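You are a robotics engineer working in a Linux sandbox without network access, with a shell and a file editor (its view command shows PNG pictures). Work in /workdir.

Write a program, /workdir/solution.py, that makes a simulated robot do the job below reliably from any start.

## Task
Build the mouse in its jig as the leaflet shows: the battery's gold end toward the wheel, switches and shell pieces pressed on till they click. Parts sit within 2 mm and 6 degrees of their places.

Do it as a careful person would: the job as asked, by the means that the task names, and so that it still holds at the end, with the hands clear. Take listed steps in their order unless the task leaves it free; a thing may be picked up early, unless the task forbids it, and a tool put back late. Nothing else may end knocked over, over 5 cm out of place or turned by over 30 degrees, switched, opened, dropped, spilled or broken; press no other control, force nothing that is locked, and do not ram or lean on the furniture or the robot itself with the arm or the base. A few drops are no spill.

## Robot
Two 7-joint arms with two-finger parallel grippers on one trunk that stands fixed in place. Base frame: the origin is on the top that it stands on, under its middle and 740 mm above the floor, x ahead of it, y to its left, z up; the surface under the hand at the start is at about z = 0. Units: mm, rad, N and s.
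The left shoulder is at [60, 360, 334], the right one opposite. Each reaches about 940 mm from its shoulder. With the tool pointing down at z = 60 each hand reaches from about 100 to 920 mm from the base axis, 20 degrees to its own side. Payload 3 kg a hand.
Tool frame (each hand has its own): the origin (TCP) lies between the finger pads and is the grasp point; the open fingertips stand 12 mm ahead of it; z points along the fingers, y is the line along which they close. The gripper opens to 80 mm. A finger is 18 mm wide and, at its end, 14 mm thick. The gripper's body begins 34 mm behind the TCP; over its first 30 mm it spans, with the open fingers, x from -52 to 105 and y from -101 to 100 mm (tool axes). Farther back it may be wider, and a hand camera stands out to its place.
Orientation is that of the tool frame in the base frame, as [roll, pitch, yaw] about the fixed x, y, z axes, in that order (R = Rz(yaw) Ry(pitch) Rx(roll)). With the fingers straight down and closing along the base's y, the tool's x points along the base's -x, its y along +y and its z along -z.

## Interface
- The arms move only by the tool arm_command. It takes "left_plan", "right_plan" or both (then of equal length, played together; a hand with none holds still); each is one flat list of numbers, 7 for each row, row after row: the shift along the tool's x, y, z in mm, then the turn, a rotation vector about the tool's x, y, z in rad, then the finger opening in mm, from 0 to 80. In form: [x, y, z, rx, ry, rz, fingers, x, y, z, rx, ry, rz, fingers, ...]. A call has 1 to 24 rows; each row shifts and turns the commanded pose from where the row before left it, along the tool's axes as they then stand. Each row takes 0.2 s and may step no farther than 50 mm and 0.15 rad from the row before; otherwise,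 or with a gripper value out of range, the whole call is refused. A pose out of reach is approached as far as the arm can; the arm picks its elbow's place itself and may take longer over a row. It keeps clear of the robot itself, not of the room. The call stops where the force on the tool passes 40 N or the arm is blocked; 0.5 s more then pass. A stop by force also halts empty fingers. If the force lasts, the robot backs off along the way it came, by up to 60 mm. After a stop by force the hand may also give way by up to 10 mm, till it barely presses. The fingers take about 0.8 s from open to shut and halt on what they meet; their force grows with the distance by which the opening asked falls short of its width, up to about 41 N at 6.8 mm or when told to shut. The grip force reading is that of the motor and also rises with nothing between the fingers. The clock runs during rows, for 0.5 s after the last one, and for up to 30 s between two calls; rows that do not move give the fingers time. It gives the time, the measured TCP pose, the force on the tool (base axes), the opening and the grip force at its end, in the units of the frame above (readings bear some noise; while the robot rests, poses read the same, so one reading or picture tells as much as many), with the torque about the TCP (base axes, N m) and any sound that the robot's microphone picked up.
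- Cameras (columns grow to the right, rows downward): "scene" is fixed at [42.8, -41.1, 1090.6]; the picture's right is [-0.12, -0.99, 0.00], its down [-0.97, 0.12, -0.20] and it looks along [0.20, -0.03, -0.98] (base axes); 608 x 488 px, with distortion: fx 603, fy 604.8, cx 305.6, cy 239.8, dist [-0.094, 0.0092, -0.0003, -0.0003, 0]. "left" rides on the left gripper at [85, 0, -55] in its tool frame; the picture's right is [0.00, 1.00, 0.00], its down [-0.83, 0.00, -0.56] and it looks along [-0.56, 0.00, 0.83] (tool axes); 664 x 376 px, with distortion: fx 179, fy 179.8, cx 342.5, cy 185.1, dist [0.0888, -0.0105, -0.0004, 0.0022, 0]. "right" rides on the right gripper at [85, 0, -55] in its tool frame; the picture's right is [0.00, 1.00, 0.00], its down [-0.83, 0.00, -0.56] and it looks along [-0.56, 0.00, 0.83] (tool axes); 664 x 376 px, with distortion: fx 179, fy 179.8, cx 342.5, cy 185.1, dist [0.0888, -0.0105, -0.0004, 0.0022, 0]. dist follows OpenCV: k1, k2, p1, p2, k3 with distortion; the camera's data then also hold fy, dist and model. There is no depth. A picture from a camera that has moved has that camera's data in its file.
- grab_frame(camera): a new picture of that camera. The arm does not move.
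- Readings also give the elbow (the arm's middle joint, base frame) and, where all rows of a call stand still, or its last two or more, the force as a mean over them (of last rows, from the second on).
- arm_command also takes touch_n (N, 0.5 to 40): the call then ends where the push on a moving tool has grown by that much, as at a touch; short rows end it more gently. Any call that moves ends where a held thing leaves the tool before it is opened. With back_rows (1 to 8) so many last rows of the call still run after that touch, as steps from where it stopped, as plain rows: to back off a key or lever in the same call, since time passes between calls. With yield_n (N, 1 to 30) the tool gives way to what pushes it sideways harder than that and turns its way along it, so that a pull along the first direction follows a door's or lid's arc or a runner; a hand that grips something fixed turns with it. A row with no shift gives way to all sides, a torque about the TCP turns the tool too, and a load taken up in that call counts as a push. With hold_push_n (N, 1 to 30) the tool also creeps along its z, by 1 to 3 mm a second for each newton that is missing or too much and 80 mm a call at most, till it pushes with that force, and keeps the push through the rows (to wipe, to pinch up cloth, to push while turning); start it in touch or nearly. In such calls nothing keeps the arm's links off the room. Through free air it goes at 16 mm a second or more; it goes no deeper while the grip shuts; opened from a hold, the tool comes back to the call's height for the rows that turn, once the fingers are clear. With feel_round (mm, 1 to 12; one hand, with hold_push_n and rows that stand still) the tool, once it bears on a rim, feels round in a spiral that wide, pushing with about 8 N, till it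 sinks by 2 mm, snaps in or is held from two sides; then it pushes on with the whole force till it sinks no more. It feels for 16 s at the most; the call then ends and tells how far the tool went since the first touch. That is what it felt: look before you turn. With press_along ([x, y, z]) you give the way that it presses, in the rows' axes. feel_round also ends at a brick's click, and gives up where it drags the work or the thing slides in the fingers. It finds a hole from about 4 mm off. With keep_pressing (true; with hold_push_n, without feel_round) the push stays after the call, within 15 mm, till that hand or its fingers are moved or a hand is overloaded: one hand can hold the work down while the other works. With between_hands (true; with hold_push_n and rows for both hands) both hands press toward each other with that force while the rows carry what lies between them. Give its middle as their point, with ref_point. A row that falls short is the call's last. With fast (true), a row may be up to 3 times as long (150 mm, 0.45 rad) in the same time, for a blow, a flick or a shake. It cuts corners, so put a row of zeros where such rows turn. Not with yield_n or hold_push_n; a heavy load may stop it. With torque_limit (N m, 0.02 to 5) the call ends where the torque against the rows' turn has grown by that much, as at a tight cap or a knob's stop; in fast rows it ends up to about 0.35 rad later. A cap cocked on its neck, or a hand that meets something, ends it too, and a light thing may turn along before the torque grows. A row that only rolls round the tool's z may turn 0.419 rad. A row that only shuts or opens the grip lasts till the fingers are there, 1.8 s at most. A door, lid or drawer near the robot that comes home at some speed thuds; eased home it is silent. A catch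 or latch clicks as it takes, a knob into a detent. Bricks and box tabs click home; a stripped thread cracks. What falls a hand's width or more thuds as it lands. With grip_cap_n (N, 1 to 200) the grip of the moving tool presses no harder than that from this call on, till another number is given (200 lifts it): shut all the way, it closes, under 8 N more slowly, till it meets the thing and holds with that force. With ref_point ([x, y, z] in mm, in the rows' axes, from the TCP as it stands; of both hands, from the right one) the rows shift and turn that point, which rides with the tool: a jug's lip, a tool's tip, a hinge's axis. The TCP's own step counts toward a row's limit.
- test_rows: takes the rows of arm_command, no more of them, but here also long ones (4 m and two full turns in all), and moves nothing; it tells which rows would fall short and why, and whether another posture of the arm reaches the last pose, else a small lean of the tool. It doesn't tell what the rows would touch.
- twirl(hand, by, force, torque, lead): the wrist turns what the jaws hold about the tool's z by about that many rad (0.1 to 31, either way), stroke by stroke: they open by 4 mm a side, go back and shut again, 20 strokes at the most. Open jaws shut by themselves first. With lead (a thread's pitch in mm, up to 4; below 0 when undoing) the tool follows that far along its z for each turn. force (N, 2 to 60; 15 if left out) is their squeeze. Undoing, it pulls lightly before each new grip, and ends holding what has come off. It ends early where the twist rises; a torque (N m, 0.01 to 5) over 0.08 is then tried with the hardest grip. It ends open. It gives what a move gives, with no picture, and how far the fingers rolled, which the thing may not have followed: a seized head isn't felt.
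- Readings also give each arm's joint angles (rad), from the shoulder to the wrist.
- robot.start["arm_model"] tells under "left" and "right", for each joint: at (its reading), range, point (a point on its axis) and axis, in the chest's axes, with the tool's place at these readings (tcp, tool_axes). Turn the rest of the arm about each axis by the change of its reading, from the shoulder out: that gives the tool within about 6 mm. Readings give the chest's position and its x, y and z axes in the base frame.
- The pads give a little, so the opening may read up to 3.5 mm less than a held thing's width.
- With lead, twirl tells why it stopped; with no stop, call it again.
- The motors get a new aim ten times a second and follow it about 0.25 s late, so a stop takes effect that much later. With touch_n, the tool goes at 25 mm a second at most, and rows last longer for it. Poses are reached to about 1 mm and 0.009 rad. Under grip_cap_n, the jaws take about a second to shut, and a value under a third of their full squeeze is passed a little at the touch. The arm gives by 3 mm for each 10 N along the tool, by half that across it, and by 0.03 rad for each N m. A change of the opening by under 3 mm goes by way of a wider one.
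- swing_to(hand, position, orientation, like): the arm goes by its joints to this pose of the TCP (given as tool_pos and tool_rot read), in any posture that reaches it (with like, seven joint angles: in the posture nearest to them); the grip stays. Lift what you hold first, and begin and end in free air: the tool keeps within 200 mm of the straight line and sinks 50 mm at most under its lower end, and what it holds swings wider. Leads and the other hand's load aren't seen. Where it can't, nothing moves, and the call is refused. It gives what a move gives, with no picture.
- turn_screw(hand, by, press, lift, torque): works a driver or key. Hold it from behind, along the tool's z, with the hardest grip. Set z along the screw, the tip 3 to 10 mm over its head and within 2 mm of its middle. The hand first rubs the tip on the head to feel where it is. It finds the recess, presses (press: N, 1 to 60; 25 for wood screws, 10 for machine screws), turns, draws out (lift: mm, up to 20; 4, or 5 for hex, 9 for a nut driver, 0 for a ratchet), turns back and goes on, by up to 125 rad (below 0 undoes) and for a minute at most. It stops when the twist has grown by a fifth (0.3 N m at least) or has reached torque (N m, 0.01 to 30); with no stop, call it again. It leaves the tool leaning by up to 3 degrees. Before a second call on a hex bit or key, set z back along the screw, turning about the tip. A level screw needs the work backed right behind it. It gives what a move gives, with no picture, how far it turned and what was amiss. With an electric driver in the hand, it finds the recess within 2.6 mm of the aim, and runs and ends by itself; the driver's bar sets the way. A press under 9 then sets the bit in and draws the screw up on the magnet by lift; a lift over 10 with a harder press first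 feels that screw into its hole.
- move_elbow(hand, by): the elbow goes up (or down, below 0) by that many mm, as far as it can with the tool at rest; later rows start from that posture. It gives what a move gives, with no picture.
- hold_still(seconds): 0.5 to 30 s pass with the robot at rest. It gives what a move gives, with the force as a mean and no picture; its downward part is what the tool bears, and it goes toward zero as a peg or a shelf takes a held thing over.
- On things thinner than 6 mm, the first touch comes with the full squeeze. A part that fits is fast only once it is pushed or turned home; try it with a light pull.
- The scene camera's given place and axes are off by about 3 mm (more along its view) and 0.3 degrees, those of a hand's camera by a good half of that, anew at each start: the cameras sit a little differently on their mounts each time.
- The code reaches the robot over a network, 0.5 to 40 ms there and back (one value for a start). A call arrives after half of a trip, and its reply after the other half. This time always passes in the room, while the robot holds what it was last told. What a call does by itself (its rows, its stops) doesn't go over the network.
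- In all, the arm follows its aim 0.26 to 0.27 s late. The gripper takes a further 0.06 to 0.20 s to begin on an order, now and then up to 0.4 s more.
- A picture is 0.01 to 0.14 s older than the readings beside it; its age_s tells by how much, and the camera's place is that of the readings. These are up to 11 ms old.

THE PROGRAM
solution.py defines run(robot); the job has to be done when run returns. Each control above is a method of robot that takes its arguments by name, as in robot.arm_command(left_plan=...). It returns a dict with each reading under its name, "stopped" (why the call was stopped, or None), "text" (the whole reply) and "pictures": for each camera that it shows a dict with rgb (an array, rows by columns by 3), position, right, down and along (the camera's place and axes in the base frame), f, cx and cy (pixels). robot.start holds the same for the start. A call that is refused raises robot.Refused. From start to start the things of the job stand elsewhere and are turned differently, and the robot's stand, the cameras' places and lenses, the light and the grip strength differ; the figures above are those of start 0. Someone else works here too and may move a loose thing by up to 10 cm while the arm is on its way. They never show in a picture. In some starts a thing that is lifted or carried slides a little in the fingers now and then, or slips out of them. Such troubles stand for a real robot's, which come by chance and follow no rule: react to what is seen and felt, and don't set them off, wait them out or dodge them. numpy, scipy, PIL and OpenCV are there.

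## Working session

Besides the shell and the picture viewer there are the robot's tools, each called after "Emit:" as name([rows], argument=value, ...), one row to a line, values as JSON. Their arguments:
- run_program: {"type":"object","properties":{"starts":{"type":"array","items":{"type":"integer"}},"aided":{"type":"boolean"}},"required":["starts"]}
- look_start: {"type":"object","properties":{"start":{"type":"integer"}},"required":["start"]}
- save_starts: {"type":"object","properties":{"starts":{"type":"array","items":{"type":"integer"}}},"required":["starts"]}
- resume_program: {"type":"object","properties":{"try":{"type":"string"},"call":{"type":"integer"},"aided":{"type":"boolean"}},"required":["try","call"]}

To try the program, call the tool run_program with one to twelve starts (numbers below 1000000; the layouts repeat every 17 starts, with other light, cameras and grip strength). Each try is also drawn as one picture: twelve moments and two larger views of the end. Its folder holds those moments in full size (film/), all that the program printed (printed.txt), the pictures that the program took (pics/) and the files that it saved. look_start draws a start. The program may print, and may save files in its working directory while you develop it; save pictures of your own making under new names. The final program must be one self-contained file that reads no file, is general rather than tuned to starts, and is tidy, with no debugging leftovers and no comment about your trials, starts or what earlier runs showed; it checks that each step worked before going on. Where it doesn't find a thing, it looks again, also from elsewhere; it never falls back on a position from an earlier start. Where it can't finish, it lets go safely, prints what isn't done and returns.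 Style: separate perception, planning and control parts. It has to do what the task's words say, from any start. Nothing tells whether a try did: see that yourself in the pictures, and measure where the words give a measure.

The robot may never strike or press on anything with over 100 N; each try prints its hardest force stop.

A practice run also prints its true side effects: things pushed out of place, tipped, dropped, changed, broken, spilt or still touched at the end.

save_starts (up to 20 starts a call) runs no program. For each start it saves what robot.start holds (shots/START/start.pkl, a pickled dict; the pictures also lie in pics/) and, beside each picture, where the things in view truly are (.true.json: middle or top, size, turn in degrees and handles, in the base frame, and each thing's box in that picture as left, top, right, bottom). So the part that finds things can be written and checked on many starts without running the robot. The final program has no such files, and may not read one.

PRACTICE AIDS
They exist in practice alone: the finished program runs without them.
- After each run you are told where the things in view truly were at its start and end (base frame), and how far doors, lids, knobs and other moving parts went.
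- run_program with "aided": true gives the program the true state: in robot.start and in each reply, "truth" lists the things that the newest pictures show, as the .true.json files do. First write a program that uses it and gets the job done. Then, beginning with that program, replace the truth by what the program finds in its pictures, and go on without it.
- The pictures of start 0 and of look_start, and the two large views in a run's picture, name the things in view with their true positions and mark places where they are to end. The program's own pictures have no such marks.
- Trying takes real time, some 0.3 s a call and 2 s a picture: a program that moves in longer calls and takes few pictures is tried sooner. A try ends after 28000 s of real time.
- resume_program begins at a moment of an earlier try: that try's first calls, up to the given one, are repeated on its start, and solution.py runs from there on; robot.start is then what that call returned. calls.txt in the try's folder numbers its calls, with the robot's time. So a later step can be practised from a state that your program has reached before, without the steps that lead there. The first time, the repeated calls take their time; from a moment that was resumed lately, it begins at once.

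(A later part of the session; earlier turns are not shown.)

View /workdir/v/a.jpg

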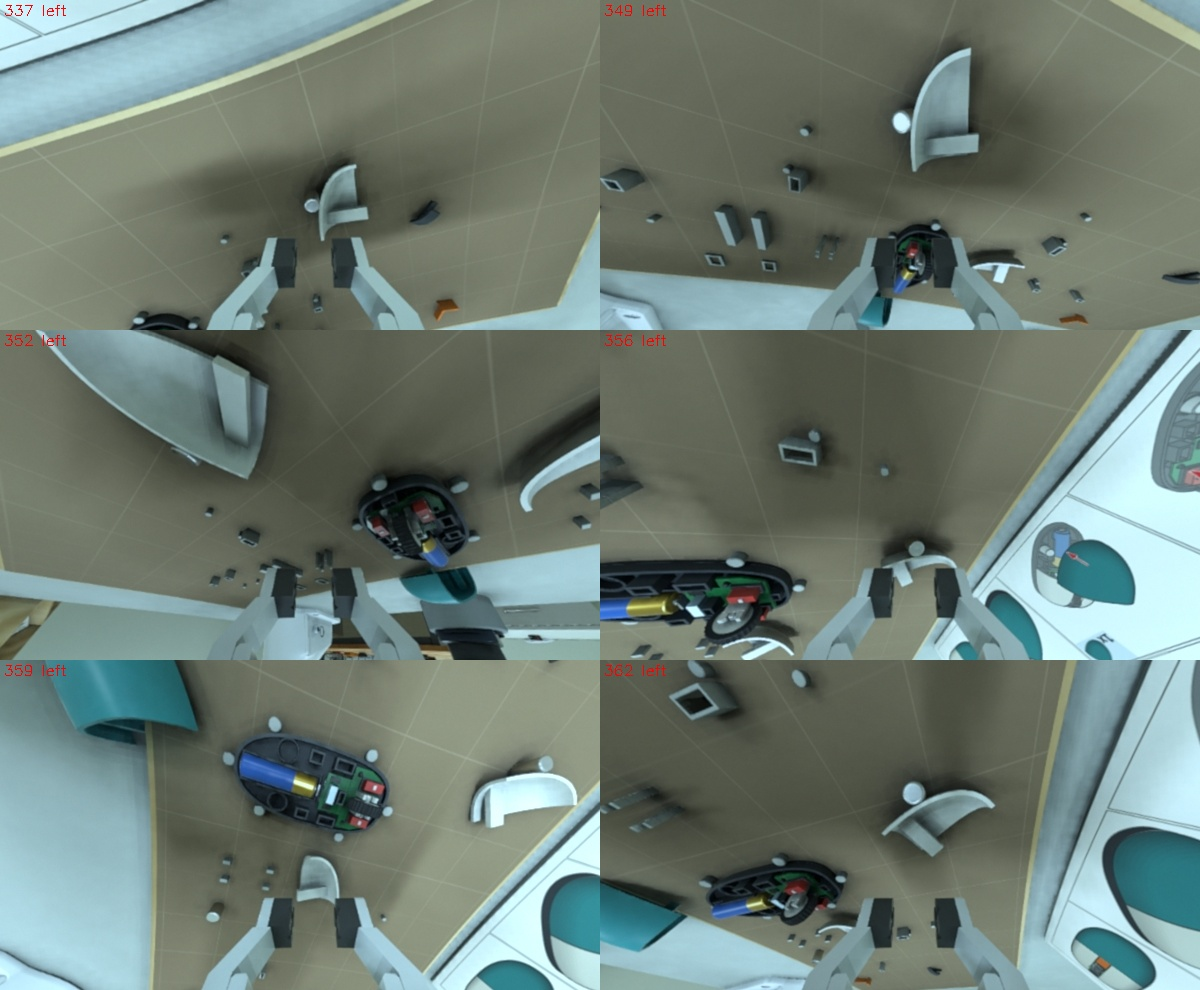

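```bash
cd /workdir && wc -l src/*.py && cat src/61_scout.py
```

```text
    97 src/00_head.py
    84 src/10_mesh.py
   244 src/15_parts.py
    36 src/17_hand.py
   249 src/20_view.py
    75 src/22_calib.py
   229 src/24_fit.py
   212 src/26_survey.py
   203 src/40_kin.py
   252 src/42_grasp.py
   455 src/44_plan.py
   180 src/60_arm.py
   234 src/61_scout.py
   348 src/62_builder.py
  2898 total
# =============================================================================
# CONTROL: looking for things
# =============================================================================

CLOSE = 105.0
FAR = 180.0
# The hand's heading and lean, and where the jig then lies in the tool frame.
CALIBRATION_VIEWS = ((0.3, -0.3, ((55, 100, 79), (95, 0, 79), (55, -100, 79))),
                     (-1.3, 0, ((0, 0, 79), (50, 0, 137), (20, 60, 97))),
                     (-2.8, -0.3, ((55, 100, 79), (95, 0, 79), (55, -100, 79), (20, 0, 79))))


def from_above(directions):
    return 4 * (1 - directions[:, 2])


class Scout:
    """Carries the hands' cameras about and keeps the bench up to date."""

    def __init__(self, robot, arms, bench, planner):
        self.robot, self.arms, self.bench, self.planner = robot, arms, bench, planner
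        self.last_seen = None
        self.mouse_pictures = []

    def clear_view(self):
        for arm in self.arms:
            high = raised(pose(DOWN, arm.pose[:3, 3]), 340)
            arm.move(high, shifted(high, X * min(450 - high[0, 3], 0)))
        for arm in sorted(self.arms, key=lambda arm: -arm.pose[1, 3] * np.sign(arm.kin.shoulder[1])):
            arm.park()

    def overviews(self):
        """Pictures of the whole table: from the scene camera, then from each hand held high."""
        data = self.robot.grab_frame(camera="scene")["pictures"]["scene"]
        yield Picture(data, stated_pose(data))
        for arm in self.arms:
            arm.travel(pose(turn(Y * 0.4) @ DOWN, arm.aim[:3, 3] * (0.95, 0.25, 0.75)))
            picture = arm.picture()
            arm.park()
            yield picture

    def find_board(self):
        """Finds the jig, and by its pins the true places of the hands' cameras."""
        self.clear_view()
        self.bench.set_jig(needed(next((jig for jig in map(find_jig, self.overviews()) if jig is not None), None),
                                  "the jig was not found"))
        self.bench.set_jig(needed(find_jig(self.look(self.bench.jig[:3, 3], from_above, 200)), "the jig was not found"))
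        for arm in self.arms:
            arm.other.park()
            if self.calibrate(arm) < 15:
                raise Setback("the jig's pins were not found")

    def calibrate(self, arm):
        shots, side = [], np.sign(arm.kin.shoulder[1])
        for heading, lean, places in CALIBRATION_VIEWS:
            rotation = turn(Z * side * heading) @ turn(Y * lean) @ DOWN
            tools = np.array([raised(pose(rotation, self.bench.jig[:3, 3] - rotation @ place), 85) for place in places])
            for tool in tools[self.planner.hand_clearance(tools) > 10]:
                approach = cheapest(self.planner.approaches(arm, [[tool]], [0], arm.other.balls))
                if approach:
                    arm.follow(approach)
                    shots.append(arm.shot())
        jig, sightings = arm.camera.calibrate(shots, self.bench.jig)
        self.bench.set_jig(jig)
        print('  calibrated', arm.side, sightings, pstr(jig), pstr(arm.camera.error))
        return sightings

    def follow_board(self):
        """Sees by the mouse whether the work board has been pushed, with all that lies on it."""
        base, picture = self.bench.base, self.look(self.bench.base[:3, 3], from_above, 150)
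        mouse = find_near(self.bench.mouse(), [picture], base, [], reach=(50, 50, 0), sway=(0, 0, 0.2),
                          leeway=SLIDING * (50, 50, 1, 1, 1, 5))
        print('  board', LOG.n, dstr(mouse.pose, base), round(mouse.quality, 2))
        if mouse.quality > 0.7 and separation(mouse.pose, base)[0] > 3:
            self.bench.move_board(mouse.pose @ inverse(base))

    def look(self, target, price, distance):
        for _ in range(4):
            approach = self.planner.viewpoint(target, distance, price)
            try:
                if approach:
                    approach.arm.other.park()
                    approach.arm.follow(approach)
                    return approach.arm.picture()
            except Setback as e:
                print('  !!', e, approach.postures)
                approach.arm.move(shifted(approach.arm.aim, 30 * Z))
        raise Setback("no camera can be brought there")

    def look_aside(self, target, pictures, marks=None, without=()):
        """A close picture at a clear angle to the others, from where the marks are not hidden."""
        marks = np.r_[target[:2], self.bench.level(target) + 2][None] if marks is None else marks

        def cost(directions):
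            angles = np.arccos(np.clip(directions @ unit([p.pose[:3, 3] - target for p in pictures]).T, -1, 1))
            return 3 * np.square(angles - 1).sum(1) + 1.5 * self.bench.hiding(marks, directions, without)

        return self.look(target, cost, CLOSE)

    def look_twice(self, find, target):
        above = self.look(target, from_above, CLOSE)
        return [above, self.look_aside(target, [above], find.marks, [find])]

    def examine(self, place, sought=None):
        """Looks closely at a place and notes the parts that lie there."""
        pictures = [self.look(place, from_above, CLOSE)]
        ground, kinds = GroundMap(pictures[0], self.bench), dict.fromkeys(step.kind for step in self.bench.unfitted())
        for spot in itertools.islice(iter(lambda: ground.spot_at(place), None), 3):
            find = None
            for count, any_way in ((2, False), (3, False), (3, True))[:3 if spot.weight > 35 else 1]:
                if len(pictures) < count:
                    pictures.append(self.look_aside(place, pictures))
                fresh = ground.identify(spot, pictures, kinds, sought, any_way)
                find = max(fresh, find, key=merit) if any_way else fresh
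                if find and find.quality > 0.72:
                    break
            print('  examined', LOG.n, place.round(), round(spot.weight), len(pictures), any_way, find and (find.kind.name, find.centre.round(1), round(float(find.quality), 2)))
            if find is None:
                break
            find.sure = np.linalg.norm(find.centre - place) < 20
            self.bench.loose.append(find)
        return ground

    def search(self, sought, half_width, reach=np.inf):
        """Looks over the table, outward from where a part was last seen, for one kind or for all that is missing."""
        def wanted():
            return [sought] * (not self.bench.known(sought)) if sought else self.bench.missing()

        hunt = Hunt(self.bench, self.last_seen * (1, 1, 0), half_width, reach)
        while wanted() and len(hunt.examined) < 30:
            (promise, place), target = hunt.best_lead(wanted()), hunt.next_target()
            if target is None and (place is None or np.isfinite(reach) and promise < 0.8):
                return
            with contextlib.suppress(Setback):
                if promise > 1.2 or target is None:
                    hunt.examined.append(place)
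                    hunt.add(self.examine(place, sought), place)
                else:
                    hunt.give_up(target)
                    hunt.add(GroundMap(self.look(target, from_above, FAR), self.bench), target)

    def survey(self):
        """Finds all the parts. The wheel comes in a stand, where it is looked at when its turn comes."""
        self.bench.loose = [Find(WHEEL, self.bench.jig @ WHEEL_STAND)]
        self.last_seen = self.bench.jig[:3, 3]
        self.search(None, 390)

    def review(self, find):
        """Measures a loose part anew, and forgets it if it is no longer there."""
        fresh = find_near(find.kind, self.look_twice(find, find.centre), find.pose, self.bench.scenery([find]),
                          reach=(5, 5, 0), sway=(0, 0, 0.3), leeway=RESTING)
        print('  review', LOG.n, dstr(fresh.pose, find.pose, find.kind.shape.centre), round(fresh.quality, 2))
        self.forget(find)
        fresh.sure, fresh.steady = True, mismatch(find.kind, fresh.pose, find.pose) < 1.5
        fresh.misses = find.misses * fresh.steady
        if fresh.misses > 1:
            self.bench.phantoms.append(fresh)
        elif fresh.quality > (0.4 if fresh.steady else np.clip(0.8 * find.quality, 0.4, 0.6)):
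            self.bench.loose.append(fresh)

    def forget(self, find):
        self.bench.loose.remove(find)
        self.last_seen = find.centre

    def locate(self, kind):
        """A loose part of this kind, seen from close by."""
        searches = [lambda: self.search(kind, 560, 120), lambda: self.search(kind, 390),
                    lambda: self.search_mouse(kind), self.doubt_all, lambda: self.search(kind, 560)]
        while not self.bench.known(kind) or not self.bench.known(kind)[-1].sure:
            if self.bench.known(kind):
                self.review(self.bench.known(kind)[-1])
            elif searches:
                searches.pop(0)()
            else:
                raise Defeat("it was not found")
        return self.bench.known(kind)[-1]

    def doubt_all(self):
        """Forgets what may have been taken for something else."""
        self.bench.loose = [find for find in self.bench.loose if find.kind not in (LENS, WEIGHT, NOSE)]
        self.bench.phantoms = []

    def search_mouse(self, kind):
        """Looks for a part that has fallen onto the mouse: three pictures suggest where, two more must bear it out."""
        middle, things, finds = apply(self.bench.base, DECK * Z), self.bench.things(), []
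        pictures = [self.look(middle, from_above, CLOSE)]
        places = apply(self.bench.base, lattice(20, 30, 60, 0))
        places = [place for place in places if has_colours(pictures[0], place + DECK * Z, kind)]
        places.sort(key=lambda place: np.linalg.norm(place - self.last_seen))
        for place, height in itertools.product(places, (4, 15)):
            while len(pictures) < 5:
                pictures.append(self.look_aside(middle, pictures, middle[None] + 20 * Z))
            guess = find_lying(kind, pictures[:3], place + height * Z, 14, things, True)
            find = judge(kind, views_of(pictures[3:], guess.centre, 1.3 * kind.shape.radius, things=things), guess.pose)
            print('  in mouse', LOG.n, apply(inverse(self.bench.base), find.centre).round(), round(float(guess.quality), 2), round(float(find.quality), 2))
            if min(guess.quality, find.quality) > 0.58 and self.bench.is_possible(find):
                finds.append(replace(find, sure=True))
                if find.quality > 0.75:
                    break
        self.bench.loose += sorted(finds, key=merit)[-1:]

    def checks(self, step):
        """Finds the mouse, which has play in the jig, and the newest part in it: from two sides, then from four."""
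        part = Find(step.kind, self.bench.goal(step))
        target = (part.centre + self.bench.base[:3, 3]) / 2
        pictures = self.mouse_pictures = self.look_twice(part, target)
        for count in (2, 4):
            while len(pictures) < count:
                pictures.append(self.look_aside(target, pictures, part.marks))
            others = [(HOLDERS, self.bench.jig), (step.kind.shape, part.pose)]
            mouse = find_near(self.bench.mouse(), pictures, self.bench.base, others,
                              reach=(3, 3, 0), sway=(0, 0, 0.031), leeway=SLIDING, fine=True)
            self.bench.move_base(mouse.pose)
            scene = step.kind, pictures, self.bench.goal(step), self.bench.things()
            find = find_near(*scene)
            if step.clicks:
                seated = find_near(*scene, reach=(0, 0, 0), sway=(0, 0, 0), leeway=TIGHT)
                find = seated if seated.quality > 0.8 * find.quality else find
            print('  base', LOG.n, pstr(inverse(self.bench.jig) @ mouse.pose), round(mouse.quality, 2), 'placed', dstr(inverse(mouse.pose) @ find.pose, inverse(mouse.pose) @ self.bench.goal(step), step.kind.shape.centre), round(find.quality, 2), truly(find))
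            yield find

    def displaced(self):
        """The steps whose parts lie loosely in the mouse and, by the last check's pictures, are no longer in place."""
        steps = []
        for step, part in self.bench.fitted.items():
            if step.kind in (WHEEL, BATTERY, WEIGHT):
                things = self.bench.things([part])
                directions = unit([picture.pose[:3, 3] - part.centre for picture in self.mouse_pictures])
                if self.bench.hiding(part.marks, directions, [part]).min() < 0.5:
                    find = find_near(step.kind, self.mouse_pictures, part.pose, things,
                                     reach=(1, 1, 0), sway=(0, 0, 0), leeway=RESTING)
                    print('   still', step.kind.name, round(find.quality, 2), dstr(find.pose, part.pose))
                    steps += [step] * bool(find.quality < 0.4 or np.linalg.norm(find.centre - part.centre) > 1.5)
        return steps
```

```bash
cd /workdir && cat src/62_builder.py
```

```text
# =============================================================================
# CONTROL: building the mouse
# =============================================================================

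class Builder:
    """Fits the parts one after the other, and makes sure of each."""

    def __init__(self, robot):
        readings = dict(robot.start)
        chest = np.array(readings["chest position"])
        room = Room([readings["arm_model"][side]["point"][0] + chest for side in ("left", "right")])
        self.ear = Ear()
        self.arms = left, right = [Arm(robot, side, readings, room, self.ear) for side in ("left", "right")]
        left.other, right.other = right, left
        self.bench = Bench(room)
        self.planner = Planner(self.bench, self.arms)
        self.scout = Scout(robot, self.arms, self.bench, self.planner)
        self.placed = set()
        self.stumbles = 0
        self.unsettled = False

    def pick(self, find, approach):
        arm, tool = approach.arm, approach.path[-1]
        arm.other.park()
        arm.opening = approach.opening
        arm.follow(approach, 2)
        tool = shifted(tool, Z * max(0.3 - self.bench.finger_height(tool[None], approach.opening)[0], 0))
        picture = arm.picture()
        again = find_near(find.kind, [picture], find.pose, self.bench.scenery([find]), sway=(0, 0, 0.1), leeway=TIGHT)
        print('  again', round(again.quality, 2), round(drift(again, find, picture.pose), 2), 'cost', round(approach.cost, 1))
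        if again.quality < 0.25 and not find.steady or drift(again, find, picture.pose) > 1.5:
            find.sure = False
            arm.travel(approach.path[0])
            raise Setback("it is no longer where it was seen")
        if not self.grasp(arm, tool, approach, find):
            find.sure = False
            arm.travel(*approach.path[1::-1], step=20)
            raise Setback("the fingers missed it")
        self.scout.forget(find)
        self.stumbles = 0
        arm.travel(approach.lift, approach.path[0], step=20)
        return arm

    def grasp(self, arm, tool, approach, find):
        """Closes the fingers on a part at a tool pose close ahead, and tells whether they hold it."""
        spare = max(1.5 - self.bench.finger_height(tool[None], approach.opening)[0], 0)
        arm.travel(shifted(tool, 15 * approach.retreat), rest=2)
        arm.glide(shifted(tool, 12 * approach.retreat))
        arm.glide(shifted(tool, spare * Z))
        if np.linalg.norm(arm.force) > 8:
            print('  bumped', arm.force)
            arm.reach.refused.append(arm.joints)
            return False
        if spare:
            arm.move(shifted(arm.aim, Z * min(tool[2, 3] - arm.pose[2, 3], 0)), step=0.4, rest=1, touch_n=3)
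        arm.set_fingers(0, GENTLE if approach.makeshift else GRIP)
        print('  grasp', arm.side, dstr(arm.pose, tool), 'width', arm.width, 'of', round(approach.width, 1), arm.force, round(spare, 1))
        if arm.width < EMPTY or abs(arm.width - approach.width + 1) > 2.5 and not approach.makeshift:
            find.misses += arm.width < EMPTY
            arm.reach.refused.append(arm.joints)
            arm.set_fingers(max(approach.opening, arm.width + RELEASE + 1))
            return False
        error = apply(inverse(tool), arm.pose[:3, 3]) * (1, 0, 1)
        held = squared(find.kind, shifted(inverse(tool) @ find.pose, -error), approach.width)
        arm.held = Find(find.kind, held, quality=1.0)
        return True

    def find_held(self, arm, pictures):
        leeway = (2, 0.5, 2, 0.01, 0.1, 0.01) if len(pictures) > 1 else TIGHT
        find = find_near(arm.held.kind, pictures, arm.held.pose, self.bench.things(), arm.side,
                         reach=(4, 2, 4), sway=(0.1, 0.4, 0.1), leeway=leeway)
        print('  held', len(pictures), dstr(find.pose, arm.held.pose, find.kind.shape.centre), round(find.evidence), round(find.quality, 2), arm.width)
        return find

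    def has_slid(self, arm):
        return drift(self.find_held(arm, [arm.picture()]), arm.held, arm.camera.mount) > 1.2

    def meet(self, hold, visit, stages=None):
        visit.arm.park()
        hold.arm.swing(hold.postures[-1], hold.path[-1])
        visit.arm.follow(visit, stages)

    def inspect(self, arm):
        """Measures with both hands' cameras how the part lies in the fingers."""
        pictures = [arm.picture()]
        for _ in range(2):
            cameras = [apply(inverse(picture.hands[arm.side][1]), picture.pose[:3, 3]) for picture in pictures]
            self.meet(*needed(self.planner.inspection(arm, cameras), "it cannot be shown to the other hand"))
            pictures.append(arm.other.picture())
            arm.other.travel(backed(arm.other.aim, STAND_OFF))
        arm.held = self.find_held(arm, pictures)

    def pass_on(self, give, take):
        giver, taker = give.arm, take.arm
        taker.opening = take.opening
        self.meet(give, take, 2)
        giver.held = self.find_held(giver, [giver.picture(), taker.picture()])
        part = Find(giver.held.kind, giver.pose @ giver.held.pose)
        if not self.grasp(taker, part.pose @ take.grasp, take, part):
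            taker.travel(backed(taker.aim, 20), backed(taker.aim, STAND_OFF), step=20)
            raise Setback("the other hand missed it")
        giver.release()
        giver.travel(backed(giver.aim, 20), backed(giver.aim, STAND_OFF), step=20)
        return taker

    def lay_down(self, arm, step=None):
        lay = needed(self.planner.laying(arm, step), "it cannot be laid down")
        arm.other.park()
        arm.follow(lay, 1)
        arm.travel(shifted(lay.path[-1], 12 * Z), rest=1)
        arm.move(shifted(lay.path[-1], -8 * Z), step=0.85, touch_n=3)
        kind, place = arm.held.kind, apply(arm.pose, arm.held.centre)
        print('  laid', LOG.n, place.round(), dstr(arm.pose, lay.path[-1]), (arm.pose @ arm.held.pose)[2, :3])
        arm.release()
        arm.travel(*(backed(arm.aim, distance) for distance in (2, 6, 20)), raised(backed(arm.aim, 20)), step=15)
        return place, kind

    def rake(self, find, approach, stroke):
        arm, tool = approach.arm, approach.path[-1]
        arm.other.park()
        arm.opening = approach.opening
        arm.follow(approach, 2)
        self.scout.forget(find)
        arm.travel(shifted(tool, 20 * approach.retreat), rest=3)
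        arm.glide(shifted(tool, 17 * approach.retreat))
        arm.glide(tool)
        arm.move(shifted(tool, stroke), step=4, touch_n=8)
        arm.travel(shifted(arm.aim, 35 * approach.retreat), approach.path[0], step=20)
        self.scout.examine(find.centre + stroke, find.kind)

    def make_room(self, find, step):
        """Moves a part that lies awkwardly to a better spot, or else a part that is in its way."""
        near = sorted(self.bench.loose, key=lambda other: np.linalg.norm(other.centre - find.centre))
        for other in (other for other in near if np.linalg.norm(other.centre - find.centre) < 110):
            approach = self.planner.makeshift_pick(other)
            if approach and not other.sure:
                return self.scout.review(other)
            if approach:
                arm = self.pick(other, approach)
                had_room = other is find and np.linalg.norm((find.centre - self.bench.free_spot())[:2]) < 25
                return self.scout.examine(*self.lay_down(arm, step if had_room else None))
            raking = other is find and self.planner.raking(find)
            if raking:
                return self.rake(find, *raking)
        find.sure = False
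        raise Setback("there is no room to grasp it")

    def take_up(self, step):
        for _ in range(6):
            find = self.scout.locate(step.kind)
            approach = self.planner.pick(find, step)
            if approach:
                return self.pick(find, approach)
            self.make_room(find, step)
        raise Setback("there is no room to grasp it")

    def fetch(self, step):
        """Gets the part into a hand, held so that it can be seated; gives that hand's way to the seat."""
        arm = next((arm for arm in self.arms if arm.held), None)
        doubtful = arm is not None
        self.stumbles += doubtful
        self.planner.seat_grasps.cache_clear()
        for _ in range(7):
            arm = arm or self.take_up(step)
            if doubtful or step.kind in STEMMED or self.has_slid(arm):
                self.inspect(arm)
            known = arm.held.kind is step.kind and arm.held.quality > 0.2 and self.stumbles < 3
            approach = known and self.planner.seating(arm, step)
            if approach:
                return approach
            meeting = known and self.planner.meeting(arm, step)
            if meeting:
                arm, doubtful = self.pass_on(*meeting), True
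            else:
                self.scout.examine(*self.lay_down(arm, step if known else None))
                arm, doubtful = None, False
        raise Setback("no grasp was found with which it can be seated")

    def seat(self, step, approach):
        arm, width = approach.arm, approach.arm.width
        goal = twin_nearest(step.kind, self.bench.entry(step, 0), approach.path[-1] @ arm.held.pose)
        arm.other.park()
        arm.follow(approach, 1)
        above = self.bench.base[:3, :3] @ (0, -step.berth, max(step.lead, 7) + 8)
        hover = shifted(goal, above) @ inverse(arm.held.pose)
        arm.travel(hover, rest=1)
        print('  hover', LOG.n, arm.side, pstr(inverse(arm.held.pose)))
        if self.has_slid(arm) or abs(arm.width - width) > 0.35:
            raise Setback("it slid in the fingers")
        arm.glide(shifted(hover, -2 * Z))
        snaps = self.ear.snaps
        self.insert(arm, step, goal)
        if step.clicks and not step.drop and self.ear.snaps == snaps:
            arm.move(shifted(goal, -6 * Z) @ inverse(arm.held.pose), step=0.7, touch_n=PUSH)
            print('   push', dstr(arm.pose @ arm.held.pose, goal, step.foot), vars(self.ear))
        self.tuck(arm, step, 0.7, 3.0)
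        self.placed.add(step)
        arm.release()
        self.lift_off(arm)

    def tuck(self, arm, step, rise, force):
        if step.tuck:
            start = shifted(arm.aim, rise * Z)
            arm.move(start, shifted(start, -step.tuck * self.bench.base[:3, 1]), step=0.5, rest=1, touch_n=force)
            print('   tuck', (arm.pose - start)[:3, 3] @ self.bench.base[:3, :3], arm.force)

    @staticmethod
    def lift_off(arm):
        arm.travel(*(shifted(arm.aim, height * Z) for height in (1, 3, 6, 12, 20)), raised(shifted(arm.aim, 20 * Z)))

    def insert(self, arm, step, goal):
        """Lowers the part till it touches, again and again round the place, till it sinks into its seat."""
        tool, target = goal @ inverse(arm.held.pose), apply(goal, step.foot)
        hole, error = Hole(self.bench.base[:3, :3], step.doubt), np.zeros(3)
        width, snaps = arm.width, self.ear.snaps
        for attempt in range(18):
            aim = hole.likeliest() - error
            arm.glide(shifted(tool, aim + Z * (step.lead + 1.5)))
            arm.move(shifted(tool, aim + Z * (step.drop - 1.5)), step=0.7, touch_n=min(4 + 2 * attempt, 8))
            foot = apply(arm.pose @ arm.held.pose, step.foot) - target
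            print('   poke', foot @ self.bench.base[:3, :3], *vars(self.ear).values(), arm.width)
            if self.ear.snaps > snaps or foot[2] < step.gate:
                return
            if abs(arm.width - width) > 1.2:
                raise Setback("it turned in the fingers")
            hole.missed(foot)
            error += 0.4 * ((foot - aim) * (1, 1, 0) - error)
        raise Setback("it did not go into its seat")

    def press(self, step, approach, height):
        """Presses a part, which stands about this far above its place, home with the shut fingers."""
        arm, tool = approach.arm, approach.path[-1]
        arm.other.park()
        arm.opening = 0.0
        arm.follow(approach, 1)
        arm.travel(shifted(tool, Z * (height + 16)), rest=2)
        arm.glide(shifted(tool, Z * (height + 8)))
        arm.move(shifted(tool, -6 * Z), step=0.85, touch_n=PUSH if step.kind in (SWITCH, *SHELLS) else GENTLE)
        self.tuck(arm, step, 0.0, PUSH)
        print('   press', step.kind.name, LOG.n, dstr(arm.pose, tool), vars(self.ear), apply(inverse(self.bench.base), tool[:3, 3]), tool[:3, 2])
        self.lift_off(arm)

    def unfastened(self):
        """How many of the parts that are in and should click have not done so, or have come off again."""
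        return sum(step.clicks for step in self.placed) - self.ear.snaps + self.ear.pops

    def refasten(self, spare=0):
        """Presses the fitted parts, the slender ones first, till all that have come off have clicked again."""
        for step in sorted(reversed(self.bench.fitted), key=lambda step: step.kind not in (NOSE, KEY)):
            for _ in range(4):
                pops = self.ear.pops
                approach = step.clicks and self.unfastened() > spare and self.planner.pressing(step)
                if approach:
                    self.press(step, approach, 0)
                if self.ear.pops == pops:
                    break

    def is_home(self, step, find, offset, angle, pressed):
        """Whether a part sits well. Once something has popped off, a missing click may be another part's."""
        if step.clicks:
            return self.unfastened() <= 0 or pressed and self.ear.pops and find.quality > 0.5 and offset < 1.2
        return find.quality > 0.3 and offset < 1.7 and angle < 0.1

    def fit(self, step):
        """Puts a part in its place, presses it home if need be, and makes sure that it sits there."""
        print(LOG.n, step.kind.name, dump(self), clock())
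        if self.unsettled:
            self.unsettled = False
            self.scout.follow_board()
        if step not in self.placed:
            self.seat(step, self.fetch(step))
        for pressed in range(3):
            for find in self.scout.checks(step):
                goal = Find(step.kind, self.bench.goal(step))
                offset, angle = np.linalg.norm(find.centre - goal.centre), separation(find.pose, goal.pose)[1]
                if self.is_home(step, find, offset, angle, pressed):
                    self.bench.fitted[step] = goal if step.clicks else find
                    return
                if step.clicks and find.quality > 0.5:
                    break
            if find.quality < 0.45 or offset > 6 or angle > 0.3 or pressed == 2:
                break
            self.refasten(spare=step.clicks)
            self.press(step, needed(self.planner.pressing(step), "there is no room to press it"), offset)
        self.placed.remove(step)
        self.scout.last_seen = goal.centre
        if find.quality > 0.8:
            self.bench.loose.append(replace(find, sure=True))
        raise Setback("it does not sit in its place")

    def recover(self):
        """Brings both hands into free air."""
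        self.unsettled = True
        for arm in sorted(self.arms, key=lambda arm: arm.held is not None):
            arm.aim = arm.pose
            if arm.lost_at is not None:
                self.scout.last_seen, arm.lost_at = arm.lost_at, None
            if separation(arm.pose, arm.other.pose)[0] < STAND_OFF:
                arm.move(backed(arm.aim, STAND_OFF), step=20)
            elif arm.pose[2, 3] < CARRY_HEIGHT - 5:
                arm.move(raised(arm.aim), step=15)

    def persist(self, job, tries):
        """Tries a job till it works; the last setback is passed on."""
        for _ in range(tries - 1):
            try:
                return job()
            except Setback as reason:
                print('!!', LOG.n, reason, LOG.setback())
                with contextlib.suppress(Setback):
                    self.recover()
        return job()

    def build(self):
        self.persist(self.scout.find_board, 3)
        self.scout.survey()
        for step in STEPS:
            self.persist(functools.partial(self.fit, step), 10)
            for earlier in self.scout.displaced():
                del self.bench.fitted[earlier]
                self.persist(functools.partial(self.fit, earlier), 10)
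            self.persist(self.refasten, 3)

    def finish(self):
        """Lays down what is still held and takes the hands away."""
        self.recover()
        for arm in self.arms:
            if arm.held:
                self.lay_down(arm)
        for arm in self.arms:
            arm.park()


def run(robot):
    builder = Builder(robot)
    try:
        builder.build()
        if builder.unfastened() > 0:
            print(f"All parts are in, but {builder.unfastened()} came off and did not click again.")
        else:
            print("The mouse is built.")
    except (Setback, Defeat, robot.Refused) as reason:
        names = [step.kind.name for step in builder.bench.unfitted()]
        print(f"Stopped at the {names[0]}: {reason}. Not fitted: {', '.join(names)}.")
    try:
        builder.persist(builder.finish, 3)
    except (Setback, Defeat, robot.Refused) as reason:
        print(f"The hands could not be taken away: {reason}.")
```

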